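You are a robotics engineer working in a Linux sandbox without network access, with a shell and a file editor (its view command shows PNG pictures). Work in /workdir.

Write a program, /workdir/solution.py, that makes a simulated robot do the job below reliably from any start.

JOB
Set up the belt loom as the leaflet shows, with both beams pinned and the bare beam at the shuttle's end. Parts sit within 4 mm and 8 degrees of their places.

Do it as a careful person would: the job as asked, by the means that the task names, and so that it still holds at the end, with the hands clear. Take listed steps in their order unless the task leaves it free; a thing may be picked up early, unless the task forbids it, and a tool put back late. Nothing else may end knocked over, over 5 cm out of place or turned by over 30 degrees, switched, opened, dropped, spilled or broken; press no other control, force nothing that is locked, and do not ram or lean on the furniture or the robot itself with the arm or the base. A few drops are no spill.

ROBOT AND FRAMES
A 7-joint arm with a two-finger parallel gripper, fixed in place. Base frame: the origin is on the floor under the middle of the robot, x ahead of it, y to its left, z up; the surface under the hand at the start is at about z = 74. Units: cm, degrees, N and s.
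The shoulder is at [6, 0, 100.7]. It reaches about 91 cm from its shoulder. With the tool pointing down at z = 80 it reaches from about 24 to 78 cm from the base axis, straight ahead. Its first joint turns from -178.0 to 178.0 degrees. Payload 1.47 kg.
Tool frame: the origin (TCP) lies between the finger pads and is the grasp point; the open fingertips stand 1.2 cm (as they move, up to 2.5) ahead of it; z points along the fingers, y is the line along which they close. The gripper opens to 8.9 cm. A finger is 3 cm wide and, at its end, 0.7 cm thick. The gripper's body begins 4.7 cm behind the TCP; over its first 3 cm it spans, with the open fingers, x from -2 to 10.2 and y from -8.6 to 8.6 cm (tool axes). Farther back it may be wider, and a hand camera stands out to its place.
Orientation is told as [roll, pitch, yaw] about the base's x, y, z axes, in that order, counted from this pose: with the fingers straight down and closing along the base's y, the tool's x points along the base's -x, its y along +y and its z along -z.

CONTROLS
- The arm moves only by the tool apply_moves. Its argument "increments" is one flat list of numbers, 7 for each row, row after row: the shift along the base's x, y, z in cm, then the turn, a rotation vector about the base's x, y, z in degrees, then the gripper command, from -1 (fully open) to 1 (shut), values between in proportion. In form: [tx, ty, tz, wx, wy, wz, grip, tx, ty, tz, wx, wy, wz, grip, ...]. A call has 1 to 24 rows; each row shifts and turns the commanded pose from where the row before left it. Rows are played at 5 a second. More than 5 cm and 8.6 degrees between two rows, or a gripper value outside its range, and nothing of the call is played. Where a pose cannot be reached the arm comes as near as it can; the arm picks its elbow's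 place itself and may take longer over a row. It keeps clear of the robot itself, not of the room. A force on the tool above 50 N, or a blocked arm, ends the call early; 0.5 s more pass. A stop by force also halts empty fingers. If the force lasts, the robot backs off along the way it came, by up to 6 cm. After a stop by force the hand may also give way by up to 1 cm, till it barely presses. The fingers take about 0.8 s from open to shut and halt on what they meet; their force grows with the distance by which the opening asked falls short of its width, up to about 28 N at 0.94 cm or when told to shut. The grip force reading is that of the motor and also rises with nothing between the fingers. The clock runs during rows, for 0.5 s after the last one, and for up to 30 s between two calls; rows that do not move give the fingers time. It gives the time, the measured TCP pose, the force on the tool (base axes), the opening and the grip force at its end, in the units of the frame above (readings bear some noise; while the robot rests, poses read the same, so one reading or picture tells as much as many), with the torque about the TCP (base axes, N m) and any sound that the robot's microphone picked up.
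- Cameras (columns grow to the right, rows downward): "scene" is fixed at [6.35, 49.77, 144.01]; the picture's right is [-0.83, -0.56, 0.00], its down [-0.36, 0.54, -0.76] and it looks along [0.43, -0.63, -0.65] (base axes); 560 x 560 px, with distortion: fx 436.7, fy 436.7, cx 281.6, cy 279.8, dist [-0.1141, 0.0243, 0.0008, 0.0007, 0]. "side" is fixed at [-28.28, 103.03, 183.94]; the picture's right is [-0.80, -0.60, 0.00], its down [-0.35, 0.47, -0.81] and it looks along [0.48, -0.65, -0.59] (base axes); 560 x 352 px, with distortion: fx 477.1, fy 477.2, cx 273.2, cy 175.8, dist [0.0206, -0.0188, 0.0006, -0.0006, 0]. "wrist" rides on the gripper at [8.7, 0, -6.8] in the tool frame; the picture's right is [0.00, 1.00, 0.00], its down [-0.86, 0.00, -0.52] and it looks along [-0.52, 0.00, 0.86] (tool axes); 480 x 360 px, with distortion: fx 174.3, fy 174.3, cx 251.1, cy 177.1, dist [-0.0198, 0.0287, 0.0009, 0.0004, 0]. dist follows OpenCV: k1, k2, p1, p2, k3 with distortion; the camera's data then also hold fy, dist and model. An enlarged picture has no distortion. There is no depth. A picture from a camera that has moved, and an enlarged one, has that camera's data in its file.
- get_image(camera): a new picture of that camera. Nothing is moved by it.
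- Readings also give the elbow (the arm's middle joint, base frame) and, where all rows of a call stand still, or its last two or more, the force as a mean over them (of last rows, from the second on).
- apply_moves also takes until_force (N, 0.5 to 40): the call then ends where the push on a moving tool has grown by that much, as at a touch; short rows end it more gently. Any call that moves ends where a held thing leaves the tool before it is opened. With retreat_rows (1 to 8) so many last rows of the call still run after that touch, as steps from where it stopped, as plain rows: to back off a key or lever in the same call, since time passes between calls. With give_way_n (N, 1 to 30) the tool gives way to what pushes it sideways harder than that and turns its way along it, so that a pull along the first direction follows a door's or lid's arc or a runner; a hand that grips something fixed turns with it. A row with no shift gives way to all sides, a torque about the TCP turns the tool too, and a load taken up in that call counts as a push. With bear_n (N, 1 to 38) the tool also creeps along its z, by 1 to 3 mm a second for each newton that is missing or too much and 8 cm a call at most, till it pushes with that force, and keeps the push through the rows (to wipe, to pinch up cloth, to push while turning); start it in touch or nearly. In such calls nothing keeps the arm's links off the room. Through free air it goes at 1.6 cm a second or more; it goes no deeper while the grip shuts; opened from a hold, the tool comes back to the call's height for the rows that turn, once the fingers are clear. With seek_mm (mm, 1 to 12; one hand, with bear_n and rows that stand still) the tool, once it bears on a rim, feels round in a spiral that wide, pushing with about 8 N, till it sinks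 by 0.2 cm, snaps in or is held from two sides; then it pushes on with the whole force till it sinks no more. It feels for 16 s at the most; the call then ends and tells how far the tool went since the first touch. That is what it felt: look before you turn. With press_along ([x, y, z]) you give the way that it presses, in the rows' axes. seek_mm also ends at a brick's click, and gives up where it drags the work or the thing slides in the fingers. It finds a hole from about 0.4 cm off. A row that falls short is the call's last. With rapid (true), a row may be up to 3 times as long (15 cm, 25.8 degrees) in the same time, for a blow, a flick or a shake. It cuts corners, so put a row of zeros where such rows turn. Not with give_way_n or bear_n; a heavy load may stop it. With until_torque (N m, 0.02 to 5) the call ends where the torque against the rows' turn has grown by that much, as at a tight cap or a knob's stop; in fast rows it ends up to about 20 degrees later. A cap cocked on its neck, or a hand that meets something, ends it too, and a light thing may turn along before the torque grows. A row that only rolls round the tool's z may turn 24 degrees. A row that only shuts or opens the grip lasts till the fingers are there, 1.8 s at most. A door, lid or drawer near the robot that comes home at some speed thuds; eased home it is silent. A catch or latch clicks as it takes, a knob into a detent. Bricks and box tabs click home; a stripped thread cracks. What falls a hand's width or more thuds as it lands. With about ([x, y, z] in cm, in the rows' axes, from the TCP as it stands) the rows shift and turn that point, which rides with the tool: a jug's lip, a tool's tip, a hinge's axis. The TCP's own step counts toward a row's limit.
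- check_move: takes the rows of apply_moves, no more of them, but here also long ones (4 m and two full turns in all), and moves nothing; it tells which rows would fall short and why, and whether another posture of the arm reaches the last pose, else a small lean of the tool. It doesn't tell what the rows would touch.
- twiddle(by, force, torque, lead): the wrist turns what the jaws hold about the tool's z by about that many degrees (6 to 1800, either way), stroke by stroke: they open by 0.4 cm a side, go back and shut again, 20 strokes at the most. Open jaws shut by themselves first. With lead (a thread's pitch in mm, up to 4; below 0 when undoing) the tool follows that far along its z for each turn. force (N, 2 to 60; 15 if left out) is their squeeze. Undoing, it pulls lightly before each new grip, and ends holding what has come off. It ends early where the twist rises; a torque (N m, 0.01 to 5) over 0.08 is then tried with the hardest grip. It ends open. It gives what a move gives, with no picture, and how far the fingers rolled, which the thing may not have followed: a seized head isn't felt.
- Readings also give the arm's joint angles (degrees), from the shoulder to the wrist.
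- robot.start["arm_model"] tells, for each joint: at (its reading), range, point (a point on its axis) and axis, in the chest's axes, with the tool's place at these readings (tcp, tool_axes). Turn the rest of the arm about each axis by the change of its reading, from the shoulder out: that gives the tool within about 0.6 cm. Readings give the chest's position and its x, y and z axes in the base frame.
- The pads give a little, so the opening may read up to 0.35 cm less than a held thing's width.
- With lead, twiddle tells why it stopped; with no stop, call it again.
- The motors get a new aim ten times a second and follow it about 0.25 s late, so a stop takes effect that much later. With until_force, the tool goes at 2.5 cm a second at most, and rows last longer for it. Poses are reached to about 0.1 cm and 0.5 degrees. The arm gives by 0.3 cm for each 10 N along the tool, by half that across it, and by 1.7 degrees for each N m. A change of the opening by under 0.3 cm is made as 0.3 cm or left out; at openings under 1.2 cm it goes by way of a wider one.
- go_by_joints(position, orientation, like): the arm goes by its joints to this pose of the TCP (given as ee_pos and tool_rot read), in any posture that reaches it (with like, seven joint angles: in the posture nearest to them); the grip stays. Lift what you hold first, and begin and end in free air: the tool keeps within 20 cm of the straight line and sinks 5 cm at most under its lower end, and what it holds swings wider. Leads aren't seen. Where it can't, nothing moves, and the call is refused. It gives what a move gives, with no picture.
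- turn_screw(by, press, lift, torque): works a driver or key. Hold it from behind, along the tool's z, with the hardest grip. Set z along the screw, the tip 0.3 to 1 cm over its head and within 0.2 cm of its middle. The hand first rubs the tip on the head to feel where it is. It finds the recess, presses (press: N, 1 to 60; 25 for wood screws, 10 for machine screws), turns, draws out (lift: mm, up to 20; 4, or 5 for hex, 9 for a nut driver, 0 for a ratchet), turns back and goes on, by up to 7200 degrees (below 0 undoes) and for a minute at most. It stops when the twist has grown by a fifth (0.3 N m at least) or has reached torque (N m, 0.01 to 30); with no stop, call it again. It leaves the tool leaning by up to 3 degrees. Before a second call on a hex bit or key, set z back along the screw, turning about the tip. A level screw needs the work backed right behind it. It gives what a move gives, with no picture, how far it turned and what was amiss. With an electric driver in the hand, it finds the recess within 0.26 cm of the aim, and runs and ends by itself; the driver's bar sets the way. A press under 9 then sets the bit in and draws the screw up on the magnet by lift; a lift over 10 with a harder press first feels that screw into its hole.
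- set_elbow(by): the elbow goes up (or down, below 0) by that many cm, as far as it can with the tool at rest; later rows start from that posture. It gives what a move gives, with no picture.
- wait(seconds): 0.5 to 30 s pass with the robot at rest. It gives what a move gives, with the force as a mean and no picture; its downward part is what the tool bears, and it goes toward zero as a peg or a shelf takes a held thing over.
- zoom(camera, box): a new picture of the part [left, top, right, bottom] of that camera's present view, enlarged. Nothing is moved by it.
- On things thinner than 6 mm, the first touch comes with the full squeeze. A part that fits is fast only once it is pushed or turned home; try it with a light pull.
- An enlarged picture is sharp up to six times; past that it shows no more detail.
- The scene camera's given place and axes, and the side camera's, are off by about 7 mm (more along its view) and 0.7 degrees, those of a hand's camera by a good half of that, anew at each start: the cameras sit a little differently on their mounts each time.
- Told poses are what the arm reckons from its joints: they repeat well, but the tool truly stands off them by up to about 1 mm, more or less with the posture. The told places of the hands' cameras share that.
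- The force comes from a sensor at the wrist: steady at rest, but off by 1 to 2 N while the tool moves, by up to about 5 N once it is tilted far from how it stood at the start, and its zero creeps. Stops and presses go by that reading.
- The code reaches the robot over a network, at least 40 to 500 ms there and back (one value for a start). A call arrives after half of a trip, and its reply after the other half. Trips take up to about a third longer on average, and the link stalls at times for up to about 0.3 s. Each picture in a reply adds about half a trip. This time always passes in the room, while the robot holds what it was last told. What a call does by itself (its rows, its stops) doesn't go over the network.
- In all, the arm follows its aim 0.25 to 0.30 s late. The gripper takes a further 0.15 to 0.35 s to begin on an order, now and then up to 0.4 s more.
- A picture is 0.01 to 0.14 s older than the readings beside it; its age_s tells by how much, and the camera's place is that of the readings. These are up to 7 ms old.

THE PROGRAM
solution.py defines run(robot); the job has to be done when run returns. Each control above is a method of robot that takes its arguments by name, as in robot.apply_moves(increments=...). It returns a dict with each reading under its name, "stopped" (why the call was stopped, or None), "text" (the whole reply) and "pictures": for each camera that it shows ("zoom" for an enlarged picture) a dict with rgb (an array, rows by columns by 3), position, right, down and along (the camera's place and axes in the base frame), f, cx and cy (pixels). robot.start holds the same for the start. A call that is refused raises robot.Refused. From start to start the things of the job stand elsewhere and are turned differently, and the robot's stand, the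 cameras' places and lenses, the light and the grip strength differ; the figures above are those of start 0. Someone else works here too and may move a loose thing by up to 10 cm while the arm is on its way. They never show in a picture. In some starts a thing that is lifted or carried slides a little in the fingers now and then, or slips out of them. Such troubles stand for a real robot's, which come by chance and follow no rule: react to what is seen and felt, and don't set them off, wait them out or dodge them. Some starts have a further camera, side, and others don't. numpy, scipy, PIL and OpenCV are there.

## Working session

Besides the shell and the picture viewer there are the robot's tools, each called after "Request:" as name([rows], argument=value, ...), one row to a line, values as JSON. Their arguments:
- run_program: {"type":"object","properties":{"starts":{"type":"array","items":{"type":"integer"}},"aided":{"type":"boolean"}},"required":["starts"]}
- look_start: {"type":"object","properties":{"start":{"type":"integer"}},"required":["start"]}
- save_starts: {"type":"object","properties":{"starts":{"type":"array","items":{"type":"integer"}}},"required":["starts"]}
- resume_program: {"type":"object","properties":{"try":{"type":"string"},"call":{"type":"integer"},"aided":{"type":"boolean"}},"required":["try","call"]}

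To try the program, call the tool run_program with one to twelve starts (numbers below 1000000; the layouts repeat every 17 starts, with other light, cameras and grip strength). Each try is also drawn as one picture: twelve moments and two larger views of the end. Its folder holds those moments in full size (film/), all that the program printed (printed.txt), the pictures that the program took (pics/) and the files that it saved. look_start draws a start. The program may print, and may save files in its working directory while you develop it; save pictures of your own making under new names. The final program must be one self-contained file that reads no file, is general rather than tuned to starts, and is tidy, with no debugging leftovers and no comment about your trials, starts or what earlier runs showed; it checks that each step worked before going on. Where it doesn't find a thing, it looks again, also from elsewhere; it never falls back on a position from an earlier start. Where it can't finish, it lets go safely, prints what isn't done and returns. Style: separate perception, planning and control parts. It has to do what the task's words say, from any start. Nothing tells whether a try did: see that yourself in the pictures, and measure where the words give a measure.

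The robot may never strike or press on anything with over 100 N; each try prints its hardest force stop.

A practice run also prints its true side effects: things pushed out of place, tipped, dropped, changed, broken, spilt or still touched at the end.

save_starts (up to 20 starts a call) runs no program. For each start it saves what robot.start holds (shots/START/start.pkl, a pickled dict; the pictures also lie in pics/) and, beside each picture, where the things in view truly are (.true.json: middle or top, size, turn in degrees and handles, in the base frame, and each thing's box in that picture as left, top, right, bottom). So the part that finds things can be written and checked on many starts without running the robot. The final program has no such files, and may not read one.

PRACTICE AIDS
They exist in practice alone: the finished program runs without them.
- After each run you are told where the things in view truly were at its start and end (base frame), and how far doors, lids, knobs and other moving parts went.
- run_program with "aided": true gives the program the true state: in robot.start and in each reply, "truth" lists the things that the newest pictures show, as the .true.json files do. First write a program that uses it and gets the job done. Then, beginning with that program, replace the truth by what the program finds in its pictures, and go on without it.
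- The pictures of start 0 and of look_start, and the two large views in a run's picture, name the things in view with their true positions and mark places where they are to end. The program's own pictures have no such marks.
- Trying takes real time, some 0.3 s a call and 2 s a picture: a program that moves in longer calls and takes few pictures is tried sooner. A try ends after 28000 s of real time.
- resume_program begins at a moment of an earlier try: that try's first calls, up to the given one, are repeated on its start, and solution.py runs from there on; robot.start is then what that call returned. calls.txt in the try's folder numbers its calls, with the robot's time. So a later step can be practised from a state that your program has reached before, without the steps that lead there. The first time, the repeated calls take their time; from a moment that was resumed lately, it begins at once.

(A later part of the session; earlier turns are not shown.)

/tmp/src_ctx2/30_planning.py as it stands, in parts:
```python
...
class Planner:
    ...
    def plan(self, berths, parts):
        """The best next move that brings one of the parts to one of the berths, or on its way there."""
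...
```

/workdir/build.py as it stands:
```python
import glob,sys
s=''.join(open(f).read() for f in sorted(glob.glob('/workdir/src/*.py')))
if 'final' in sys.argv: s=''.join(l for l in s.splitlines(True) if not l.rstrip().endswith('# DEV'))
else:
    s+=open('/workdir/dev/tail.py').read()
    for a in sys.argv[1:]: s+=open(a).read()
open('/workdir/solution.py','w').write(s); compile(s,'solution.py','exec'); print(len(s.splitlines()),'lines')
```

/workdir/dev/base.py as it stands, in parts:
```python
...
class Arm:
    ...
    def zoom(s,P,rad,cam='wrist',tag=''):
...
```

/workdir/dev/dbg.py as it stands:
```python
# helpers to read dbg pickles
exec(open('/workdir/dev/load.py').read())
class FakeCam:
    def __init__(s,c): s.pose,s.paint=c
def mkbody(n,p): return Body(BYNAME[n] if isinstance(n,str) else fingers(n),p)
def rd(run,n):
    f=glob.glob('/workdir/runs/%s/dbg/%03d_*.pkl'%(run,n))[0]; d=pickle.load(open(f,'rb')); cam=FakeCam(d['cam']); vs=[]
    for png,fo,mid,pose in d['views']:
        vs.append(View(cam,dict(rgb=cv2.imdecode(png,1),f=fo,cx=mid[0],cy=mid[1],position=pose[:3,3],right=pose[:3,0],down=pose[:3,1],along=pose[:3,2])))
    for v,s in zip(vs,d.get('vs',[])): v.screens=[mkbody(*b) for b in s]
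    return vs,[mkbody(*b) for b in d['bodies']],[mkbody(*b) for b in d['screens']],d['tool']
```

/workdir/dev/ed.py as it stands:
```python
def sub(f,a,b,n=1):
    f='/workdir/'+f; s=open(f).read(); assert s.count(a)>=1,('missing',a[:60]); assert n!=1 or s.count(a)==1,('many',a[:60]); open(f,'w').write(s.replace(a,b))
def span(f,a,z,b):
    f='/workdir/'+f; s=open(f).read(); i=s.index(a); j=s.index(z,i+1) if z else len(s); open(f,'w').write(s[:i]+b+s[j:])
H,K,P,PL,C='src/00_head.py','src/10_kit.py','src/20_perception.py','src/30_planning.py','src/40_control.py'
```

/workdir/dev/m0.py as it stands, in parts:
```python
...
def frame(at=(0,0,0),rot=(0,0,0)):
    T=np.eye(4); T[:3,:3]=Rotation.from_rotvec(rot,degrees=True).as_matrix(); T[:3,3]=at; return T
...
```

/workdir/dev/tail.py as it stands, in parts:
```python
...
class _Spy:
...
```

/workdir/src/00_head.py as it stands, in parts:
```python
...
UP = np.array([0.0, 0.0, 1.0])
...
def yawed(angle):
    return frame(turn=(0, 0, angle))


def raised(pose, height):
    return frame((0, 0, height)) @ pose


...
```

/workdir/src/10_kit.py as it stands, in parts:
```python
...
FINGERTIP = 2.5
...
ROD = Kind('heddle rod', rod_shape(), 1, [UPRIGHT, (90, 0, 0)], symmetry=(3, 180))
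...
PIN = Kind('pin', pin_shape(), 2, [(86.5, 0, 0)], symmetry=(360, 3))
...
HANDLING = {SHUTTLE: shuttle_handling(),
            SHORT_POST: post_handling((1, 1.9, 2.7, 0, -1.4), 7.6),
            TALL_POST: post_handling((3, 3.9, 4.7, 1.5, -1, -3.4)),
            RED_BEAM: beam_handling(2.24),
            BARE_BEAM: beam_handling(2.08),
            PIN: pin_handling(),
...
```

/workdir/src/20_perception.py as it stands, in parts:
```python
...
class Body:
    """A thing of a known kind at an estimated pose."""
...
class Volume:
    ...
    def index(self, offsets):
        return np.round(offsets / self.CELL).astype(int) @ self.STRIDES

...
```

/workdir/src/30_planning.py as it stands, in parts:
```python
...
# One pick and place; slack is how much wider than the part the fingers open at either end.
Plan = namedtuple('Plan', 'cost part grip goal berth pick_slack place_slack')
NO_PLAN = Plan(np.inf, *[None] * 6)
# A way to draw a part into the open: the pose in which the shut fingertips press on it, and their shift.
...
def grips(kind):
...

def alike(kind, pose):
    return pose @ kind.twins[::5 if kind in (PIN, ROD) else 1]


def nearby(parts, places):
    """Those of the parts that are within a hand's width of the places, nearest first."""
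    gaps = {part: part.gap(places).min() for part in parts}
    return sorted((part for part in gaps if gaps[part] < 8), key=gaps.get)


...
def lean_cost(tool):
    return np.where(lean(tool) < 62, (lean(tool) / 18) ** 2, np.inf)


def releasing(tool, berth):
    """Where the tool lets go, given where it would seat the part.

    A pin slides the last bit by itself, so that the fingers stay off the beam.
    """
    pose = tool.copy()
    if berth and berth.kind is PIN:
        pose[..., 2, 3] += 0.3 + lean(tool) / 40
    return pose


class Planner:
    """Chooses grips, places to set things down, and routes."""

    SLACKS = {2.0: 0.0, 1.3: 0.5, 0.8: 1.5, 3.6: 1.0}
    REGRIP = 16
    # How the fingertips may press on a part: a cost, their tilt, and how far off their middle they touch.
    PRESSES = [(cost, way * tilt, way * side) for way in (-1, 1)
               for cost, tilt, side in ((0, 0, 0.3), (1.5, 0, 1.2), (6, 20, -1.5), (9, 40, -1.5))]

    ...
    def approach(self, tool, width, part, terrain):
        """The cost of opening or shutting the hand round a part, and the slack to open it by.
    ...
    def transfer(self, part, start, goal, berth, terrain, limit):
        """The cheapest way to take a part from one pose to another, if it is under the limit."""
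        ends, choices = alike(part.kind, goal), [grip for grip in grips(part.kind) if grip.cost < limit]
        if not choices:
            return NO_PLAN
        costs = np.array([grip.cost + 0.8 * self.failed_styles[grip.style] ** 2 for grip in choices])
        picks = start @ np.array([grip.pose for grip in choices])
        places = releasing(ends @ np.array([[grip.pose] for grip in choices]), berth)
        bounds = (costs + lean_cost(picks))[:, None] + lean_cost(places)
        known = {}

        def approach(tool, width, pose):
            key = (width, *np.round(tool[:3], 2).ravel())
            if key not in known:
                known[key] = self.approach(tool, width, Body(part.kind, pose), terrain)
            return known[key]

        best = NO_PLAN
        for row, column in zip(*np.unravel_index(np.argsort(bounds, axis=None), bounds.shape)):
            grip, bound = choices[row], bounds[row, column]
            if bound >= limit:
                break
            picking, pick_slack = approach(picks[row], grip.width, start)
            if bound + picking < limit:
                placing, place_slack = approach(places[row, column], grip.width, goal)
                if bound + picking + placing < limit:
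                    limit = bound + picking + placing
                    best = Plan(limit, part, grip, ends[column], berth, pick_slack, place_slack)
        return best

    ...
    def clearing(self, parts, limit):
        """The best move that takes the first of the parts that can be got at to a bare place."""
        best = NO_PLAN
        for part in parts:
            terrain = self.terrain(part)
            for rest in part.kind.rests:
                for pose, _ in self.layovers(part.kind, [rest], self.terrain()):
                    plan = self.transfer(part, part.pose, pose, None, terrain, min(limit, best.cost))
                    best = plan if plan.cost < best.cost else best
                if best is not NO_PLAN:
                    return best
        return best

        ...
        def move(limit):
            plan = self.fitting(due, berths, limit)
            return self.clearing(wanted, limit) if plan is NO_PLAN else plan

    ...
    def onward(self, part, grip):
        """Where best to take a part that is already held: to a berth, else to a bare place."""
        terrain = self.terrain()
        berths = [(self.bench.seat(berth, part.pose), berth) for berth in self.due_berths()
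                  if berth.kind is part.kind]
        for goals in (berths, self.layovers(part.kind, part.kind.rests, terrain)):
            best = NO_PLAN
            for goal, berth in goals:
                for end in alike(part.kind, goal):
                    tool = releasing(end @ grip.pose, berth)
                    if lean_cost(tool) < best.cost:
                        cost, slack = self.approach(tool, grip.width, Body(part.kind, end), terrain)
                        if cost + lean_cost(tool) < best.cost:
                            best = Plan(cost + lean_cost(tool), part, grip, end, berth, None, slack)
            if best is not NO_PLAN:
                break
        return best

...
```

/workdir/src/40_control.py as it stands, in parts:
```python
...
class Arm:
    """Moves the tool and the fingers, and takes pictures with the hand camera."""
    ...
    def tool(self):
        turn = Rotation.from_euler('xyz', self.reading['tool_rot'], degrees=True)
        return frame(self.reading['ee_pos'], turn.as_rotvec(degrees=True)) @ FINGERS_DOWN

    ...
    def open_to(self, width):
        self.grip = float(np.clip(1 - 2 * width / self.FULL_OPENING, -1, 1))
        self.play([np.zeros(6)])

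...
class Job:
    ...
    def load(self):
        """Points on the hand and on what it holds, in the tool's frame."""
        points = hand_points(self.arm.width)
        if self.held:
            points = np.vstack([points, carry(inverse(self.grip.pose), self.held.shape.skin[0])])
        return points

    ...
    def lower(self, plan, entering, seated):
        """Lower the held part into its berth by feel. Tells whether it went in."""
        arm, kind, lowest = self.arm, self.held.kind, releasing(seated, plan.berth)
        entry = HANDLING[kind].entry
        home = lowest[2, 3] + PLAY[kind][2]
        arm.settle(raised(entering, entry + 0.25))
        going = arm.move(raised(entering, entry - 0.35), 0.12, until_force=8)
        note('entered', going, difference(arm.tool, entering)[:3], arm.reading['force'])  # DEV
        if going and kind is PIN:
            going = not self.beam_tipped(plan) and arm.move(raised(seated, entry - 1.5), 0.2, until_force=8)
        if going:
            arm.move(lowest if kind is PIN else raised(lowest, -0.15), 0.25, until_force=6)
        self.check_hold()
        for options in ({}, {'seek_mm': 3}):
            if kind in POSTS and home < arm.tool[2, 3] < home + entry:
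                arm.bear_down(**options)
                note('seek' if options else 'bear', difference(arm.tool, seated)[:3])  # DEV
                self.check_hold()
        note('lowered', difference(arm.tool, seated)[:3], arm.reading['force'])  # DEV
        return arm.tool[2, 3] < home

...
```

```bash
cd /workdir && cut -c1-170 runs/044_start106/log.txt
```

```text
start [60.57, -3.68, 85.74] [0.4, -0.2, -0.2] 1.55 [([61.3, 3.7, 81.0], 3), ([60.6, -4.1, 80.3], 0)] []
open0 [60.57, -3.68, 85.74] [0.4, -0.4, 0.4] 3.56 [([61.3, 3.8, 81.0], 1), ([60.6, -4.0, 79.7], 1)] []
  up [60.62, -3.67, 85.68] [0.5, -0.3, -0.9] 1.55 [([61.3, 3.8, 81.0], 3), ([60.6, -4.0, 80.3], 1)] []
open1 [60.63, -3.67, 85.68] [0.3, -0.2, -0.3] 3.56 [([61.2, 3.8, 81.0], 2), ([60.6, -4.0, 79.7], 2)] []
  up [60.61, -3.66, 85.67] [0.4, 0.0, -0.6] 1.55 [([61.3, 3.8, 81.0], 4), ([60.6, -4.0, 80.3], 1)] []
open2 [60.67, -3.73, 85.67] [0.4, -0.1, -0.1] 3.56 [([61.3, 3.7, 81.0], 1), ([60.6, -4.0, 79.7], 1)] []
  up [60.67, -3.59, 85.7] [0.2, -0.4, -0.2] 1.55 [([61.3, 3.8, 81.0], 0), ([60.7, -3.9, 80.3], 0)] []
open3 [60.68, -3.58, 85.69] [0.3, -0.4, 0.0] 3.56 [([61.3, 3.7, 81.0], 1), ([60.6, -4.0, 79.7], 1)] []
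  up [60.58, -3.68, 85.67] [0.6, -0.1, -0.5] 1.55 [([61.3, 3.7, 81.0], 0), ([60.6, -4.0, 80.3], 0)] []
open4 [60.59, -3.68, 85.67] [0.3, -0.2, -0.2] 3.56 [([61.2, 3.7, 81.0], 1), ([60.6, -4.0, 79.7], 1)] []
  up [60.62, -3.62, 85.67] [0.5, -0.4, -0.5] 1.55 [([61.3, 3.7, 81.0], 2), ([60.7, -4.0, 80.3], 0)] []
open5 [60.62, -3.64, 85.69] [0.5, 0.0, -0.1] 3.56 [([61.2, 3.7, 81.0], 2), ([60.6, -4.0, 79.7], 2)] []
  up [60.58, -3.65, 85.63] [0.6, -0.2, -1.0] 1.55 [([61.3, 3.7, 81.0], 3), ([60.6, -4.0, 80.2], 1)] []
open6 [60.59, -3.66, 85.7] [0.4, -0.1, -0.5] 3.56 [([61.2, 3.7, 81.0], 2), ([60.6, -4.0, 79.7], 2)] []
  up [60.61, -3.66, 85.68] [0.1, -0.1, -1.0] 1.55 [([61.3, 3.7, 81.0], 4), ([60.6, -4.0, 80.3], 1)] []
open7 [60.62, -3.66, 85.67] [0.3, -0.1, -0.3] 3.56 [([61.2, 3.7, 81.0], 2), ([60.6, -4.1, 79.7], 2)] []
  up [60.57, -3.65, 85.72] [0.5, 0.1, -0.8] 1.55 [([61.3, 3.7, 81.0], 1), ([60.6, -4.1, 80.3], 1)] []
open8 [60.58, -3.65, 85.73] [0.2, 0.2, 0.0] 3.56 [([61.3, 3.7, 81.0], 2), ([60.6, -4.1, 79.7], 2)] []
  up [60.55, -3.66, 85.62] [0.2, -0.2, -1.0] 1.55 [([61.3, 3.7, 81.0], 0), ([60.6, -4.0, 80.2], 0)] []
open9 [60.61, -3.63, 85.7] [0.3, -0.2, -0.1] 3.56 [([61.3, 3.7, 81.0], 1), ([60.6, -4.0, 79.7], 1)] []
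  up [60.57, -3.68, 85.67] [0.7, -0.1, -0.7] 1.55 [([61.3, 3.7, 81.0], 1), ([60.6, -4.1, 80.2], 1)] []
open10 [60.57, -3.68, 85.68] [0.4, 0.0, -0.3] 3.56 [([61.3, 3.7, 81.0], 2), ([60.6, -4.1, 79.7], 2)] []
  up [60.57, -3.67, 85.66] [0.3, 0.1, -0.6] 1.61 [([61.3, 3.7, 81.0], 1), ([60.6, -4.1, 80.3], 1)] []
open11 [60.56, -3.67, 85.66] [0.3, 0.0, -0.4] 3.56 [([61.2, 3.7, 81.0], 2), ([60.6, -4.1, 79.7], 2)] []
  up [60.68, -3.59, 85.67] [0.1, 0.0, -0.7] 1.61 [([61.3, 3.8, 81.0], 0), ([60.7, -3.9, 80.3], 0)] []
open12 [60.68, -3.6, 85.67] [0.3, -0.1, -0.3] 3.56 [([61.3, 3.7, 81.0], 1), ([60.7, -4.0, 79.7], 1)] []
  up [60.45, -3.76, 85.67] [0.5, 0.0, -0.7] 1.55 [([61.2, 3.7, 81.0], 2), ([60.5, -4.1, 80.2], 0)] []
open13 [60.46, -3.75, 85.67] [0.5, -0.1, -0.1] 3.56 [([61.3, 3.9, 81.0], 1), ([60.6, -4.0, 79.7], 1)] []
  up [60.69, -3.69, 85.68] [0.3, -0.3, -0.6] 1.61 [([61.3, 3.8, 81.0], 0), ([60.7, -4.0, 80.3], 0)] []
open14 [60.69, -3.68, 85.66] [0.5, -0.1, 0.1] 3.56 [([61.2, 3.7, 81.0], 2), ([60.6, -4.1, 79.7], 2)] []
  up [60.62, -3.7, 85.63] [0.4, 0.0, -0.8] 1.55 [([61.3, 3.7, 81.0], 4), ([60.6, -4.1, 80.3], 1)] []
open15 [60.63, -3.7, 85.72] [0.5, 0.0, -0.4] 3.56 [([61.2, 3.6, 81.0], 0), ([60.6, -4.2, 79.7], 0)] []
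  up [60.69, -3.72, 85.72] [0.5, 0.6, -1.0] 1.55 [([61.3, 3.6, 81.0], 3), ([60.7, -4.2, 80.3], 1)] []
open16 [60.69, -3.73, 85.72] [0.2, 0.2, -0.5] 3.56 [([61.3, 3.9, 81.0], 1), ([60.6, -3.9, 79.7], 1)] []
  up [60.62, -3.59, 85.68] [0.3, -0.3, -0.6] 1.55 [([61.3, 3.9, 81.0], 0), ([60.7, -3.9, 80.3], 1)] []
open17 [60.62, -3.58, 85.67] [0.6, 0.3, -0.3] 3.56 [([61.3, 3.8, 81.0], 1), ([60.6, -3.9, 79.7], 1)] []
  up [60.67, -3.6, 85.73] [-0.4, -0.3, -1.1] 1.55 [([61.3, 3.8, 81.0], 1), ([60.7, -3.9, 80.3], 1)] []
open18 [60.67, -3.6, 85.73] [0.3, 0.1, -0.5] 3.56 [([61.3, 3.8, 81.0], 1), ([60.6, -4.0, 79.7], 1)] []
  up [60.59, -3.71, 85.69] [0.4, -0.1, -1.1] 1.55 [([61.3, 3.8, 81.0], 2), ([60.6, -4.0, 80.3], 0)] []
open19 [60.61, -3.72, 85.71] [0.5, -0.3, -0.3] 3.56 [([61.4, 4.2, 81.0], 0), ([60.8, -3.6, 79.7], 1)] []
  up [60.63, -3.66, 85.67] [0.7, -0.2, -0.9] 1.55 [([61.4, 4.1, 81.0], 0), ([60.6, -3.7, 80.3], 1)] []
open20 [60.64, -3.67, 85.67] [0.5, 0.0, -0.7] 3.56 [([61.3, 4.1, 81.0], 2), ([60.7, -3.7, 79.7], 2)] []
  up [60.6, -3.72, 85.67] [2.2, 0.8, -1.1] 1.55 [([61.3, 4.1, 81.0], 1), ([60.6, -3.8, 80.3], 1)] []
open21 [60.62, -3.71, 85.68] [0.5, 0.1, -0.1] 3.56 [([61.3, 3.9, 81.0], 13), ([60.5, -3.9, 80.8], 13)] []
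```

```bash
cd /workdir && cat > dev/x7.py <<'E'
def run(robot):
    rg=np.random.default_rng(2)
    robot.zoom(camera='wrist',box=[180,80,340,200])
    def st(a):
        return [t for t in a['truth'] if t['name'] in('brass pin','bare beam') and t['centre'][0]>55]
    def go(rows,g,tag=None):
        a=robot.apply_moves(increments=[float(x) for r in rows for x in (*r,0,0,0,g)])
        if tag: print(tag,a['ee_pos'],a['force'],a['width'],[(t['centre'],t['tilt']) for t in st(a)],file=_log,flush=True)
        return a
    op=1-2*3.6/8.88
    a=go([(0,0,-.25)]*2,1,'start'); cur=np.array([0,0,-.5])
    for h in (.1,.3):
      for n in range(70):
        a=go([(0,0,0)],op,'open%d %.1f'%(n,h))
        if abs(st(a)[-1]['centre'][2]-79.7)>.25: print('pop',n,h); return
        d=np.array([0,0,-.6])-cur; cur+=d; go([d/2]*2,op); go([(0,0,0)],1)
        d=np.r_[rg.normal(size=2)*.05,h-.6]-cur; cur+=d; go([(0,0,.6),d/2-(0,0,.3),d/2-(0,0,.3)],1,'  up')
    print('no pop')
E
python3 build.py dev/x7.py
```

```text
2255 lines
```

Request:
resume_program(try="039_start106", call=390, aided=true)

```text
start 106: the program ran to its end; ended at 1293 s after 562 calls; force stops 0; side effects: loom pin is still touched; picture: runs/045_start106/film.png
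truly, at the start (base frame, cm): loom base middle [48.4, 5.2, 75.3], turned -5.0 degrees; short post middle [61.1, 47.6, 77.8], turned -160.0 degrees; short post middle [42.2, 39.5, 77.8], turned 6.0 degrees; short post middle [46.8, 44.6, 77.8], turned 84.0 degrees; short post middle [63.4, 43.2, 77.8], turned -178.0 degrees; tall post middle [56.6, 29.8, 80.8], turned -99.0 degrees; tall post middle [55.7, 23.8, 80.8], turned -99.0 degrees; red warp beam middle [60.0, -8.8, 75.2], turned -89.0 degrees; bare beam middle [51.3, -14.1, 75.2], turned -90.0 degrees; heddle rod middle [63.0, -29.5, 77.9], turned -96.0 degrees; brass pin middle [59.6, -33.1, 78.9], turned -96.0 degrees; brass pin middle [65.5, -33.8, 78.9], turned -96.0 degrees; weaving shuttle middle [39.4, 27.7, 75.2], turned 150.0 degrees; post rack middle [53.6, 30.2, 75.3], turned -99.0 degrees
truly, at the end (base frame, cm): loom base middle [47.9, 4.9, 75.3], turned -5.0 degrees; short post middle [61.7, 8.5, 78.8], turned -5.0 degrees; short post middle [34.0, 1.3, 78.8], turned -5.0 degrees; short post middle [34.8, 10.8, 78.8], turned 175.0 degrees; short post middle [60.9, -1.1, 78.8], turned 175.0 degrees; tall post middle [45.8, 9.9, 80.8], turned 175.0 degrees; tall post middle [44.9, 0.4, 80.8], turned -5.0 degrees; red warp beam middle [34.4, 6.1, 81.0], turned -5.0 degrees; bare beam middle [61.3, 3.7, 81.0], turned -5.0 degrees; heddle rod middle [63.0, -29.5, 78.0], turned -96.0 degrees; brass pin middle [33.7, -1.6, 79.7], turned 137.0 degrees; brass pin middle [60.6, -4.0, 79.9], turned 145.0 degrees; weaving shuttle middle [53.4, 4.3, 77.2], turned -5.0 degrees; leaflet middle [89.4, 1.6, 87.3], turned -90.0 degrees; pin rack middle [62.8, -31.0, 75.8], turned -96.0 degrees; post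 rack middle [53.6, 30.2, 75.3], turned -99.0 degrees
no pop
```

```bash
cd /workdir && python3 - <<'E'
import re,numpy as np
for run in ('044','045'):
    L=[l for l in open(f'runs/{run}_start106/log.txt')]
    from collections import defaultdict,Counter
    D=defaultdict(list)
    for a,b in zip(L,L[1:]):
        if b.startswith('open'):
            A,B=(eval(l[l.index('[(['):]) for l in (a,b))
            D[round(A[1][0][2]-79.7,1)].append(round(abs(A[0][0][1]-B[0][0][1]),1))
    for h in sorted(D): print(run,h,sorted(Counter(D[h]).items()))
E
sed -n 60,118p src/30_planning.py; sed -n 200,236p src/10_kit.py
```

```text
            error = difference(tool, pose)
            if length(error) < 0.05:
                joints[6] = (joints[6] + 180) % 360 - 180
                inside = np.all((joints > self.ranges[:, 0] + 7) & (joints < self.ranges[:, 1] - 7))
                bent = length(points[5] - self.shoulder) < self.span - 0.8 and joints[5] > 10
                return joints if inside and bent else None
            slopes = np.hstack([np.radians(np.cross(axes, pose[:3, 3] - points)), axes])[used].T
            step = np.linalg.solve(slopes.T @ slopes + 1e-4 * np.eye(6), slopes.T @ error)
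            joints[used] += step * min(1, 30 / abs(step).max())
        return None


class Terrain:
    """The height of everything on the table, widened by several margins.

    Parts count as a little higher than they are, so that the fingers never graze them.
    """

    CELL = 0.25
    CORNER = np.array([-20.0, -100.0])
    CELLS = np.array([560, 800])
    CROWDING = {1.75: 0.0, 1.0: 0.7, 0.5: 2.0, 0.25: 5.0, 0.0: LAST_RESORT}
    WIDE = 4.0

    def __init__(self, bodies):
        heights = np.full(self.CELLS, TABLE_TOP, np.float32)
        for body in bodies:
            points = carry(body.pose, body.shape.skin[0])
            np.maximum.at(heights, self.cells(points), np.float32(points[:, 2] + 0.35 * (body.kind in PARTS)))
        heights = cv2.morphologyEx(heights, cv2.MORPH_CLOSE, np.ones((3, 3)))
        self.maps = {}
        for margin in (*self.CROWDING, self.WIDE):
            size = 2 * round(margin / self.CELL) + 1
            self.maps[margin] = cv2.dilate(heights, cv2.getStructuringElement(cv2.MORPH_ELLIPSE, (size, size)))

    def cells(self, points):
        cells = ((points[:, :2] - self.CORNER) / self.CELL).astype(int)
        return tuple(np.clip(cells, 0, self.CELLS - 1).T)

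    def heights_over(self, points, margin):
        return points[:, 2] - self.maps[margin][self.cells(points)]

    def headroom(self, points, margin):
        return self.heights_over(points, margin).min()

    def crowding(self, points):
        """The cost of coming straight down to these points."""
        return next((cost for margin, cost in self.CROWDING.items() if self.headroom(points, margin) > -0.05),
                    np.inf)

    def room(self, points, level=TABLE_TOP):
        """How far each point is from the nearest thing that rises above a level."""
        bare = self.maps[self.CELL] <= level
        return self.CELL * ndimage.distance_transform_edt(bare)[self.cells(points)]


@lru_cache(maxsize=None)
def hand_points(opening):
    solids = fingers(opening).shape.solids
                     for width, cost, places in ((1.6, 0, [(0, 3.2)]), (0.8, LAST_RESORT, [(0, 0), (0, -2.5)]))],
                    ALL_TILTS, 6.8)


def rod_handling():
    return Handling([Hold(1.44, cost, places, spanning(rolls=range(-180, 180, 15)), (0.55, 0.3, 0.05))
                     for cost, places in ((0, along(0, 1.5, -1.5)), (LAST_RESORT, along(3, -3, 6.75, -6.75)))],
                    SLIGHT_TILTS, 2.5)


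HANDLING = {SHUTTLE: shuttle_handling(),
            SHORT_POST: post_handling((1, 1.9, 2.7, 0, -1.4), 7.6),
            TALL_POST: post_handling((3, 3.9, 4.7, 1.5, -1, -3.4)),
            RED_BEAM: beam_handling(2.24),
            BARE_BEAM: beam_handling(2.08),
            PIN: pin_handling(),
            ROD: rod_handling()}


@lru_cache(maxsize=None)
def fingers(opening):
    """The two fingers with their knuckles, in the tool's frame."""
    def section(side, thickness):
        return rectangle(1.55, thickness / 2) + [0, side * (opening + thickness) / 2]

    knuckle = 5.4 - 0.14 * opening
    pieces = ([(1.0, 0.7), (FINGERTIP, 0.7)], [(-1.5, 1.4), (1.0, 1.4)],
              [(-9.0, knuckle), (-3.8, knuckle), (-1.5, 1.4)])
    return Kind('fingers', Shape([Solid(ANY, [(z, section(side, thickness)) for z, thickness in piece])
                                  for side in (-1, 1) for piece in pieces], 5.0))


PALM = np.vstack([solid.skin(1.0) for solid in (
    Solid(ANY, [(-30, rectangle(4.5, 5.5, 2)), (-7.5, rectangle(4.5, 5.5, 2)), (-4.3, rectangle(2.5, 5.5, 1))]),
    box(ANY, (-6.3, -3.4), (-2.2, 2.2), (-13, -7.5)),
    box(ANY, (3, 11.5), (-2.6, 2.6), (-11, -4.3)))])
Traceback (most recent call last):
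  File "<stdin>", line 8, in <module>
  File "<stdin>", line 8, in <genexpr>
  File "<string>", line 1
    [([61.3, 3.7, 81.0], 3), ([60.6, -4.1, 80.3], 0)] []
                                                       ^
SyntaxError: invalid syntax
```

```bash
cd /workdir && cat > dev/kick.py <<'E'
import re,sys,numpy as np
from collections import defaultdict,Counter
for run in sys.argv[1:]:
    L=[l for l in open(f'/workdir/runs/{run}_start106/log.txt')]
    D=defaultdict(list)
    for a,b in zip(L,L[1:]):
        if b.startswith('open'):
            A,B=(eval(l[l.index('[(['):l.rindex(')]')+2]) for l in (a,b))
            D[round(A[1][0][2]-79.7,1)].append(round(abs(A[0][0][1]-B[0][0][1]),1))
    for h in sorted(D): print(run,h,sorted(Counter(D[h]).items()))
E
python3 dev/kick.py 044 045; cat dev/t3.py; cat dev/t10.py
```

```text
044 0.5 [(0.0, 3), (0.2, 1)]
044 0.6 [(0.0, 8), (0.1, 7), (0.2, 1), (0.3, 1), (0.4, 1)]
045 0.0 [(0.0, 18)]
045 0.1 [(0.0, 46), (0.1, 2)]
045 0.2 [(0.0, 21)]
045 0.3 [(0.0, 42), (0.1, 5)]
045 0.4 [(0.0, 6)]
exec(open('/workdir/dev/load.py').read())
import json
for n in map(int,sys.argv[1:]):
    st=pickle.load(open(f'/workdir/shots/{n}/start.pkl','rb')); th={}
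    for f in glob.glob(f'/workdir/shots/{n}/**/*.true.json',recursive=True):
        j=json.load(open(f)); j=j if isinstance(j,list) else j.get('things',j)
        for t in j: th[(t['name'],tuple(t['centre']))]=t
    bench=Bench(); bench.table=np.array([(x,y,74.) for x in np.arange(26,90,.5) for y in np.arange(-60,55,.5)])
    for t in th.values():
        k=BYNAME[t['name'].replace('weaving ','').replace('brass ','')]; bench.bodies.append(Body(k,frame(t['centre'],(0,0,t['yaw']))@frame(turn=(t['tilt'],0,0) if t['centre'][2]<75.15 else (0,t['tilt'],0))))
    L=Linkage(st); pl=Planner(L,bench); out=[]; t0=time.time()
    assert all(L.posture(p) is not None for i in range(3) for p in survey_poses(i))
    for kind in (SHUTTLE,SHORT_POST,TALL_POST,RED_BEAM,BARE_BEAM,PIN,ROD):
        while 1:
            fitted=[bench.occupant(b) for b in LOOM]; parts=[p for p in bench.all(kind) if p not in fitted]; berths=[b for b in LOOM if b.kind is kind and not bench.occupant(b)]
            if not parts: break
            p=pl.next_move(True)
            if p is NO_PLAN: out.append(kind.name+' NONE'); break
            out.append('%s%.1f%s%s'%(kind.name[:3],p.cost,'/%d,%d'%(lean(p.part.pose@p.grip.pose)+.5,lean(p.goal@p.grip.pose)+.5) if lean(p.part.pose@p.grip.pose)>1 else '','' if p.berth else '*')); p.part.pose=p.goal
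    print(n,' '.join(out),'%.1fs'%(time.time()-t0))
# offline: survey pkl + given extra bodies -> plan to the end
exec(open('/workdir/dev/dbg.py').read())
run,n=sys.argv[1],int(sys.argv[2])
vs,bs,sc,tool=rd(run,n)
st=pickle.load(open('/workdir/shots/%d/start.pkl'%(int(run.split('start')[1])%17),'rb'))
bench=Bench(); bench.bodies=bs; bench.table=table_top(vs)[0]
for a in sys.argv[3:]:
    k,p=a.split('='); p=list(map(float,p.split(','))); bench.bodies=[b for b in bench.bodies if b.kind.name!=k or (support(b,vs,bs)>.56 and length(b.centre-p[:3])>3) or b in bench.fitted()]; bench.bodies.append(Body(BYNAME[k],frame(p[:3],Rotation.from_euler('xyz',p[3:],degrees=True).as_rotvec(degrees=True))))
pl=Planner(Linkage(st),bench); print([k.name for k in bench.missing(None)])
for i in range(16):
    if not bench.open_berths(): break
    t=time.time(); p=pl.next_move(int(os.environ.get("F",1)))
    if p is NO_PLAN: print('NONE',pl.due_berths()[0].kind.name,'%.0fs'%(time.time()-t)); break
    if isinstance(p,Drag): print('drag',p.part.kind.name,fmt(p.cost),fmt(p.tool@FINGERS_DOWN.T),fmt(p.shift),'%.0fs'%(time.time()-t)); p.part.pose=frame(p.shift)@p.part.pose; continue
    if p.cost>5 or not p.berth: print(p.part.kind.name,'%.1f'%p.cost,fmt(p.part.pose),fmt(p.part.pose@p.grip.pose@FINGERS_DOWN.T),'->',fmt(p.goal),fmt(p.goal@p.grip.pose@FINGERS_DOWN.T),p.grip.style[1:],p.berth is not None,'%.0fs'%(time.time()-t))
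    p.part.pose=p.goal
```

```bash
cd /workdir && python3 - <<'E'
import glob,re
from collections import Counter
H=Counter()
for f in sorted(glob.glob('runs/0*/log.txt')):
    L=open(f,errors='ignore').read().splitlines(); kind=None
    for i,l in enumerate(L):
        if '==== plan' in l: kind=l.split('plan ')[1].split()[0]; pl=l
        if kind=='pin' and ' lowered ' in l:
            v=[float(x) for x in re.findall(r'-?\d+\.\d+',l)]
            if v[2]>5: continue
            tr=[m for m in L[i+1:i+6] if 'truth brass pin' in m]
            held=[m for m in L[i-12:i] if 'truth-held' in m][-1:]
            ok=any('79.70)' in m or '79.60)' in m for m in tr)
            H[(round(v[2],1),ok)]+=1
            if not ok: print(f[5:17],l,held,tr,pl[-60:])
print(sorted(H.items()))
E
awk '{print}' runs/045_start106/log.txt | grep up | cut -c1-60 | sed -n '1~12p'
```

```text
007_start0/l 449 lowered (0.05 -0.05 0.40 0.09 0.06 0.27) (0.20 0.00 -0.40) (0.00 0.03 -0.01) [] []  -74.7] [62.51 -6.24 84.79|-180.0 -0.0 -96.4] 2.00 2.00 True
007_start0/l 483 lowered (-0.02 0.08 0.36 0.17 0.45 -0.43) (-1.90 -0.80 -1.00) (-0.07 0.19 -0.01) [] [] .2 -89.4] [35.66 -3.25 84.78|180.0 0.0 -51.2] 2.00 2.00 True
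017_start56/ 1124 lowered (-0.03 0.01 0.10) (-0.30 -0.70 1.00) [] ['1127 truth brass pin (46.50 9.10 80.80) -116.00 11'] 5 -3.5] [46.12 9.08 84.70|-180.0 -10.0 -28.4] 2.00 2.00 True
017_start59/ 917 lowered (-0.00 -0.10 0.27) (0.00 0.30 -0.10) [] ['920 truth brass pin (29.30 7.00 81.20) -6.00 105'] 0.3 27.8] [29.28 8.17 84.81|180.0 -0.0 162.8] 2.00 2.00 True
[((0.0, True), 1), ((0.1, False), 1), ((0.1, True), 7), ((0.2, True), 16), ((0.3, False), 1), ((0.3, True), 14), ((0.4, False), 2), ((0.4, True), 3), ((0.5, True), 11), ((0.6, True), 7), ((0.7, True), 1), ((0.8, True), 1), ((1.1, True), 2), ((1.2, True), 1), ((1.7, True), 4), ((1.8, True), 2), ((1.9, True), 2)]
  up [60.61, -3.65, 85.26] [0.5, -0.1, -0.7] 1.55 [([61.3, 3
  up [60.52, -3.64, 85.18] [0.2, 0.0, -0.5] 1.55 [([61.3, 3.
  up [60.55, -3.61, 85.21] [0.9, -0.3, -0.6] 1.55 [([61.3, 3
  up [60.57, -3.67, 85.21] [0.2, -0.6, -0.4] 1.55 [([61.3, 3
  up [60.63, -3.69, 85.21] [0.2, 0.0, -0.4] 1.55 [([61.3, 3.
  up [60.55, -3.73, 85.12] [0.4, -0.1, 0.0] 1.55 [([61.3, 3.
  up [60.52, -3.59, 85.37] [0.4, -0.5, 0.0] 1.55 [([61.3, 3.
  up [60.62, -3.64, 85.41] [0.3, -0.3, -0.3] 1.55 [([61.4, 3
  up [60.55, -3.72, 85.43] [0.5, -0.5, 0.1] 1.55 [([61.3, 3.
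  up [60.52, -3.61, 85.42] [0.4, -0.6, 0.1] 1.55 [([61.3, 3.
  up [60.53, -3.62, 85.42] [1.4, -1.1, 0.5] 1.55 [([61.3, 3.
  up [60.59, -3.69, 85.37] [0.3, -0.4, -0.2] 1.55 [([61.3, 3
```

```bash
cd /workdir && python3 dev/t3.py 0 1 2 3 4 5 6 7 8 9 10 11 12 13 14 15 16 | sed 's/ .* bar/ bar/'
```

```text
0 bar0.4/8,8 pin0.0 pin0.0 hed1.5 2.3s
1 bar0.0 pin0.0 pin0.5 hed0.0 1.7s
2 bar1.2 pin0.0 pin0.0 hed1.5 1.3s
3 bar0.0 pin0.3 pin1.8/10,10 hed1.1/8,8 3.3s
4 bar0.0 pin0.0 pin0.6/10,10 hed0.0 4.8s
5 bar0.0 pin0.0 pin0.6/10,10 hed0.0 1.1s
6 bar0.0 pin0.0 pin0.0 hed0.0 3.4s
7 bar0.0 pin0.6/10,10 pin2.5/20,20 hed0.4/8,8 3.3s
8 bar0.0 pin0.0 pin0.0 hed0.0 3.0s
9 bar0.0 pin0.6/10,10 pin0.6/10,10 hed0.0 2.2s
10 bar0.0 pin0.0 pin0.6/10,10 hed0.0 4.2s
11 bar0.0 pin0.0 pin0.0 hed0.0 1.0s
12 bar0.0 pin0.0 pin0.0 hed0.0 1.2s
13 bar0.0 pin0.0 pin0.6/10,10 hed1.5 1.4s
14 bar0.0 pin0.0 pin0.0 hed0.0 2.5s
15 bar0.0 pin0.0 pin0.0 hed1.5 1.2s
16 bar0.0 pin0.0 pin0.0 hed0.0 1.7s
```

```bash
cd /workdir && python3 - <<'E'
import glob,re
import numpy as np
for f in sorted(glob.glob('runs/0*/log.txt')):
    L=open(f,errors='ignore').read().splitlines(); kind=None; first=False; dropped=False
    for i,l in enumerate(L):
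        if 'DROP' in l: dropped=True
        if '==== plan' in l: kind=' '.join(l.split('plan ')[1].split()[:2]); pl=l
        if ' shut ' in l: first=True
        if first and 'truth-held' in l:
            first=False
            v=np.array([float(x) for x in re.findall(r'-?\d+\.\d+',l)][:3])
            if abs(v).max()>.28: print(f[5:17],kind,l,'afterdrop'*dropped)
        if 'slipped out' in l and not any('DROP' in m for m in L[i-6:i]): print(f[5:17],l,'afterdrop'*dropped)
E
```

```text
009_start35/ 89 SETBACK the shuttle slipped out of the fingers 
009_start35/ short post 236 truth-held (-0.01 -0.04 0.33) 1 
009_start35/ short post 288 truth-held (-0.01 0.06 0.58) 1 
011_start43/ tall post 477 truth-held (0.01 -0.01 0.34) 0 
011_start45/ 316 SETBACK the tall post slipped out of the fingers 
011_start47/ 184 SETBACK the short post slipped out of the fingers 
011_start47/ 538 SETBACK the bare beam slipped out of the fingers 
011_start49/ short post 240 truth-held (0.30 -0.08 -0.00) 1 
011_start51/ heddle rod 532 truth-held (-0.05 -0.04 0.43) 2 
016_start54/ short post 176 truth-held (0.06 -0.03 0.41) 1 
016_start54/ 381 SETBACK the short post slipped out of the fingers afterdrop
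016_start54/ 488 SETBACK the short post slipped out of the fingers afterdrop
016_start54/ tall post 1045 truth-held (1.66 -0.05 0.18) 92 afterdrop
016_start54/ 1058 SETBACK the tall post slipped out of the fingers afterdrop
016_start54/ tall post 1144 truth-held (0.30 -0.06 -1.00) 102 afterdrop
016_start54/ 1294 SETBACK the tall post slipped out of the fingers afterdrop
016_start54/ 1918 SETBACK the bare beam slipped out of the fingers afterdrop
016_start54/ 1973 SETBACK the bare beam slipped out of the fingers afterdrop
017_start56/ 1694 SETBACK the pin slipped out of the fingers afterdrop
017_start57/ 100 SETBACK the shuttle slipped out of the fingers 
017_start58/ 457 SETBACK the short post slipped out of the fingers afterdrop
017_start58/ 538 SETBACK the short post slipped out of the fingers afterdrop
017_start58/ 605 SETBACK the short post slipped out of the fingers afterdrop
017_start58/ heddle rod 1814 truth-held (-0.24 0.03 0.33) 2 afterdrop
017_start59/ 325 SETBACK the short post slipped out of the fingers afterdrop
017_start59/ tall post 424 truth-held (-0.03 -0.08 2.10) 1 afterdrop
017_start59/ tall post 534 truth-held (0.76 -0.05 -0.56) 12 afterdrop
017_start59/ 770 SETBACK the pin slipped out of the fingers afterdrop
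017_start59/ 829 SETBACK the pin slipped out of the fingers afterdrop
028_start59/ 787 SETBACK the pin slipped out of the fingers 
028_start59/ 836 SETBACK the pin slipped out of the fingers 
032_start80/ 179 SETBACK the short post slipped out of the fingers afterdrop
032_start80/ 288 SETBACK the short post slipped out of the fingers afterdrop
033_start60/ 471 SETBACK the short post slipped out of the fingers afterdrop
033_start60/ 552 SETBACK the short post slipped out of the fingers afterdrop
033_start60/ 766 SETBACK the short post slipped out of the fingers afterdrop
033_start60/ 1148 SETBACK the red warp beam slipped out of the fingers afterdrop
033_start60/ 1478 SETBACK the pin slipped out of the fingers afterdrop
033_start61/ 177 SETBACK the shuttle slipped out of the fingers afterdrop
033_start61/ short post 570 truth-held (0.12 -0.06 0.94) 6 afterdrop
033_start61/ 693 SETBACK the short post slipped out of the fingers afterdrop
033_start61/ tall post 923 truth-held (0.05 0.00 0.80) 0 afterdrop
033_start61/ 1276 SETBACK the pin slipped out of the fingers afterdrop
033_start74/ tall post 389 truth-held (0.00 -0.09 2.56) 1 afterdrop
034_start62/ shuttle 0.27 92 truth-held (-0.05 -0.03 0.37) 0 
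034_start62/ short post 240 truth-held (-0.00 0.04 0.43) 0 
034_start64/ bare beam 857 truth-held (0.04 0.02 -1.29) 170 afterdrop
034_start66/ 113 SETBACK the shuttle slipped out of the fingers 
034_start66/ tall post 450 truth-held (0.02 0.01 2.66) 1 afterdrop
034_start69/ short post 353 truth-held (-0.03 -0.02 0.32) 1 afterdrop
```

```bash
cd /workdir && cat > dev/x7.py <<'E'
def run(robot):
    rg=np.random.default_rng(3)
    st0=pickle.load(open('/workdir/shots/%d/start.pkl'%(106%17),'rb')); st0.update(robot.wait(seconds=.5)); st0['pictures']=robot.get_image(camera='wrist')['pictures']
    r=_Spy(robot); r.start=st0
    class J: pass
    j=J(); arm=j.arm=Arm(r); j.held=None; _S['job']=j; arm.grip=1.
    def st():
        return [t for t in arm.reading['truth'] if t['name'] in('brass pin','bare beam') and t['centre'][0]>55]
    def log(tag): print(tag,arm.reading['ee_pos'],arm.reading['force'],[(t['centre'],t['tilt']) for t in st()],file=_log,flush=True)
    arm.move(raised(arm.tool,-.5),.25); arm.open_to(3.6); arm.move(raised(arm.tool,.8),.4)
    R0=arm.tool.copy(); R0[:3,3]=0
    for h,N in ((.05,45),(.25,45),(.6,60)):
      for n in range(N):
        pin=np.array(st()[-1]['centre'])
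        T=frame((pin[0],pin[1],83.1))@yawed(rg.uniform(-50,50))@R0@frame((0,0,.2-FINGERTIP))
        T=raised(T,.15)
        arm.move(raised(T,.2),.5); arm.move(T,.2); arm.open_to(0)
        arm.move(raised(T,.7),.4); arm.move(raised(frame(np.r_[rg.normal(size=2)*.04,0])@T,h),.25); log('  up')
        arm.open_to(3.6); log('open%d %.2f'%(n,h))
        if abs(st()[-1]['centre'][2]-79.7)>.25: print('pop',n,h); return
    print('no pop')
E
python3 build.py dev/x7.py
```

```text
2258 lines
```

Request:
resume_program(try="039_start106", call=390, aided=true)

```text
start 106: the program ran to its end; ended at 1117 s after 425 calls; force stops 0; side effects: loom pin is still touched; picture: runs/046_start106/film.png
truly, at the start (base frame, cm): loom base middle [48.4, 5.2, 75.3], turned -5.0 degrees; short post middle [61.1, 47.6, 77.8], turned -160.0 degrees; short post middle [42.2, 39.5, 77.8], turned 6.0 degrees; short post middle [46.8, 44.6, 77.8], turned 84.0 degrees; short post middle [63.4, 43.2, 77.8], turned -178.0 degrees; tall post middle [56.6, 29.8, 80.8], turned -99.0 degrees; tall post middle [55.7, 23.8, 80.8], turned -99.0 degrees; red warp beam middle [60.0, -8.8, 75.2], turned -89.0 degrees; bare beam middle [51.3, -14.1, 75.2], turned -90.0 degrees; heddle rod middle [63.0, -29.5, 77.9], turned -96.0 degrees; brass pin middle [59.6, -33.1, 78.9], turned -96.0 degrees; brass pin middle [65.5, -33.8, 78.9], turned -96.0 degrees; weaving shuttle middle [39.4, 27.7, 75.2], turned 150.0 degrees; post rack middle [53.6, 30.2, 75.3], turned -99.0 degrees
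truly, at the end (base frame, cm): loom base middle [47.9, 4.9, 75.3], turned -5.0 degrees; short post middle [61.7, 8.5, 78.8], turned -5.0 degrees; short post middle [34.0, 1.3, 78.8], turned -5.0 degrees; short post middle [34.9, 10.8, 78.8], turned 175.0 degrees; short post middle [60.9, -1.1, 78.8], turned 175.0 degrees; tall post middle [45.8, 9.9, 80.8], turned 175.0 degrees; tall post middle [45.0, 0.4, 80.8], turned -5.0 degrees; red warp beam middle [34.4, 6.1, 81.0], turned -5.0 degrees; bare beam middle [61.4, 3.7, 81.0], turned -5.0 degrees; heddle rod middle [63.0, -29.5, 78.0], turned -96.0 degrees; brass pin middle [33.7, -1.6, 79.7], turned 137.0 degrees; brass pin middle [60.8, -4.1, 80.8], turned 71.0 degrees; weaving shuttle middle [53.4, 4.3, 77.2], turned -5.0 degrees; leaflet middle [89.4, 1.6, 87.3], turned -90.0 degrees; pin rack middle [62.8, -31.0, 75.8], turned -96.0 degrees; post rack middle [53.6, 30.2, 75.3], turned -99.0 degrees
pop 24 0.25
```

```bash
cd /workdir && python3 dev/kick.py 046; tail -4 runs/046_start106/log.txt
```

```text
046 0.0 [(0.0, 22), (0.1, 1)]
046 0.1 [(0.0, 22), (0.1, 1)]
046 0.2 [(0.0, 9)]
046 0.3 [(0.0, 11), (0.1, 3)]
046 0.4 [(0.0, 1)]
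  up [60.39, -3.71, 85.76] [0.1, -0.6, -0.2] [([61.3, 3.8, 81.0], 3), ([60.6, -4.0, 80.0], 1)]
open23 0.25 [60.4, -3.71, 85.79] [0.5, -0.8, 0.6] [([61.3, 3.8, 81.0], 1), ([60.6, -4.0, 79.7], 1)]
  up [60.45, -3.5, 85.75] [0.6, -1.0, -0.2] [([61.3, 3.8, 81.0], 1), ([60.5, -3.9, 80.0], 1)]
open24 0.25 [60.5, -3.59, 85.76] [0.4, -0.8, 0.5] [([61.4, 3.7, 81.0], 11), ([60.8, -4.1, 80.8], 11)]
```

```bash
cd /workdir && grep -n "releasing\|alike(" src/*.py && grep -n "def raised" -A5 src/00_head.py && python3 - <<'E'
exec(open('/workdir/dev/ed.py').read())
span(PL,'def alike(kind, pose):','def nearby(','''def endings(kind, goal, berth):
    """The poses in which a part may be let go at a goal, and their costs.

    Where the fingers have no room a pin slides the last bit by itself, though it may then bounce.
    """
    drops = {0.08: 0, 0.6: 5, 1.7: 8} if berth and kind is PIN else {0: 0}
    poses = goal @ kind.twins[::5 if kind in (PIN, ROD) else 1]
    return np.vstack([frame(drop * UP) @ poses for drop in drops]), np.repeat(list(drops.values()), len(poses))


''')
span(PL,'def releasing(tool, berth):','class Planner:','')
sub(PL,'''        ends, choices = alike(part.kind, goal), [grip for grip in grips(part.kind) if grip.cost < limit]
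        if not choices:
            return NO_PLAN
''','''        choices = [grip for grip in grips(part.kind) if grip.cost < limit]
        if not choices:
            return NO_PLAN
        ends, end_costs = endings(part.kind, goal, berth)
''')
sub(PL,'''releasing(ends @ np.array([[grip.pose] for grip in choices]), berth)
        bounds = (costs + lean_cost(picks))[:, None] + lean_cost(places)''','''ends @ np.array([[grip.pose] for grip in choices])
        bounds = (costs + lean_cost(picks))[:, None] + lean_cost(places) + end_costs''')
span(PL,'''                for end in alike(part.kind, goal):''','''            if best is not NO_PLAN:
                break''','''                for end, end_cost in zip(*endings(part.kind, goal, berth)):
                    bound = end_cost + lean_cost(end @ grip.pose)
                    if bound < best.cost:
                        cost, slack = self.approach(end @ grip.pose, grip.width, Body(part.kind, end), terrain)
                        if bound + cost < best.cost:
                            best = Plan(bound + cost, part, grip, end, berth, None, slack)
''')
sub(K,'(1.6, 0, [(0, 3.2)])','(1.6, 0, [(0, 3.45)])')
sub(C,'''        arm, kind, lowest = self.arm, self.held.kind, releasing(seated, plan.berth)
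        entry = HANDLING[kind].entry
''','''        arm, kind = self.arm, self.held.kind
        entry, lowest = HANDLING[kind].entry, raised(seated, plan.drop)
''')
E
grep -n "Plan(" src/*.py dev/*.py
```

```text
src/30_planning.py:145:def alike(kind, pose):
src/30_planning.py:163:def releasing(tool, berth):
src/30_planning.py:223:        ends, choices = alike(part.kind, goal), [grip for grip in grips(part.kind) if grip.cost < limit]
src/30_planning.py:228:        places = releasing(ends @ np.array([[grip.pose] for grip in choices]), berth)
src/30_planning.py:406:                for end in alike(part.kind, goal):
src/30_planning.py:407:                    tool = releasing(end @ grip.pose, berth)
src/40_control.py:323:        arm, kind, lowest = self.arm, self.held.kind, releasing(seated, plan.berth)
37:def raised(pose, height):
38-    return frame((0, 0, height)) @ pose
39-
40-
41-def nudged(pose, step):
42-    """The pose shifted by step[:3] and turned about its own origin by step[3:]."""
src/30_planning.py:127:NO_PLAN = Plan(np.inf, *[None] * 6)
src/30_planning.py:244:                    best = Plan(limit, part, grip, ends[column], berth, pick_slack, place_slack)
src/30_planning.py:407:                            best = Plan(bound + cost, part, grip, end, berth, None, slack)
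```

```bash
cd /workdir && python3 - <<'E'
exec(open('/workdir/dev/ed.py').read())
span(PL,'def endings(kind, goal, berth):','def nearby(','''def endings(kind, goal, berth):
    """The ways to leave a part at a goal: a cost, its pose, and how far above that it is let go.

    Where the fingers have no room a pin slides the last bit by itself, though it may then bounce.
    """
    drops = ((0, 0.08), (5, 0.6), (8, 1.7)) if berth and kind is PIN else ((0, 0),)
    return [(cost, pose, drop) for cost, drop in drops for pose in goal @ kind.twins[::5 if kind in (PIN, ROD) else 1]]


''')
sub(PL,'''        ends, end_costs = endings(part.kind, goal, berth)
''','''        end_costs, ends, drops = map(np.array, zip(*endings(part.kind, goal, berth)))
''')
sub(PL,'''ends @ np.array([[grip.pose] for grip in choices])
''','''ends @ np.array([[grip.pose] for grip in choices])
        places[..., 2, 3] += drops
''')
sub(PL,'ends[column], berth, pick_slack','ends[column], berth, drops[column], pick_slack')
span(PL,'''                for end, end_cost in zip(''','''            if best is not NO_PLAN:
                break''','''                for end_cost, end, drop in endings(part.kind, goal, berth):
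                    tool = raised(end @ grip.pose, drop)
                    bound = end_cost + lean_cost(tool)
                    if bound < best.cost:
                        cost, slack = self.approach(tool, grip.width, Body(part.kind, end), terrain)
                        if bound + cost < best.cost:
                            best = Plan(bound + cost, part, grip, end, berth, drop, None, slack)
''')
sub(PL,"'cost part grip goal berth pick_slack place_slack')\nNO_PLAN = Plan(np.inf, *[None] * 6)","'cost part grip goal berth drop pick_slack place_slack')\nNO_PLAN = Plan(np.inf, *[None] * 7)")
E
sed -i "s/'' if p.berth else '\*'))/('' if p.berth else '*')+(' d%.1f'%p.drop if p.drop>.1 else '')+(' nip' if kind is PIN and p.grip.style[3]>.3 else '')))/" dev/t3.py
python3 dev/t3.py 0 1 2 3 4 5 6 7 8 9 10 11 12 13 14 15 16 | sed 's/ .* bar/ bar/'; grep -n "pin_shape" -A8 src/10_kit.py | head -14; grep -n "^HOVER\|^CRUISE" src/*.py
```

```text
0 bar0.4/8,8 pin0.0 pin0.0 hed1.5 2.3s
1 bar0.0 pin0.0 pin0.6 hed0.0 1.7s
2 bar1.2 pin0.0 pin0.0 hed1.5 1.2s
3 bar0.0 pin0.4 pin1.9/10,10 hed1.1/8,8 3.3s
4 bar0.0 pin0.0 pin0.6/10,10 hed0.0 4.8s
5 bar0.0 pin0.0 pin0.6/10,10 hed0.0 1.1s
6 bar0.0 pin0.0 pin0.0 hed0.0 3.5s
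7 bar0.0 pin0.6/10,10 pin2.5/20,20 hed0.4/8,8 3.3s
8 bar0.0 pin0.0 pin0.0 hed0.0 3.1s
9 bar0.0 pin0.6/10,10 pin0.6/10,10 hed0.0 2.2s
10 bar0.0 pin0.0 pin0.6/10,10 hed0.0 4.3s
11 bar0.0 pin0.0 pin0.0 hed0.0 1.0s
12 bar0.0 pin0.0 pin0.0 hed0.0 1.2s
13 bar0.0 pin0.0 pin0.6/10,10 hed1.5 1.3s
14 bar0.0 pin0.0 pin0.0 hed0.0 2.5s
15 bar0.0 pin0.0 pin0.0 hed1.5 1.2s
16 bar0.0 pin0.0 pin0.0 hed0.0 1.7s
45:def pin_shape():
46-    shaft = [(-4.3, circle(0.2)), (-3.9, circle(0.4)), (2.5, circle(0.4))]
47-    head = [(2.5, circle(0.8)), (3.9, circle(0.8)), (4.3, circle(0.6))]
48-    return Shape([Solid(BRASS, head), Solid(BRASS, shaft)])
49-
50-
51-def shuttle_shape():
52-    return Shape([roller(GREEN, 0.8, -2.8, 2.8, height=0.37),
53-                  slab(OAK, 1.4, 5.0, 0.9, 0.6, 0.2, (0, 0, -0.26), both_sides=True)])
--
122:PIN = Kind('pin', pin_shape(), 2, [(86.5, 0, 0)], symmetry=(360, 3))
123-POSTS = (TALL_POST, SHORT_POST)
124-BEAMS = (RED_BEAM, BARE_BEAM)
125-STANDS = (BASE, POST_RACK, PIN_RACK)
src/30_planning.py:7:HOVER = 7.0
src/30_planning.py:8:CRUISE = TABLE_TOP + 16
```

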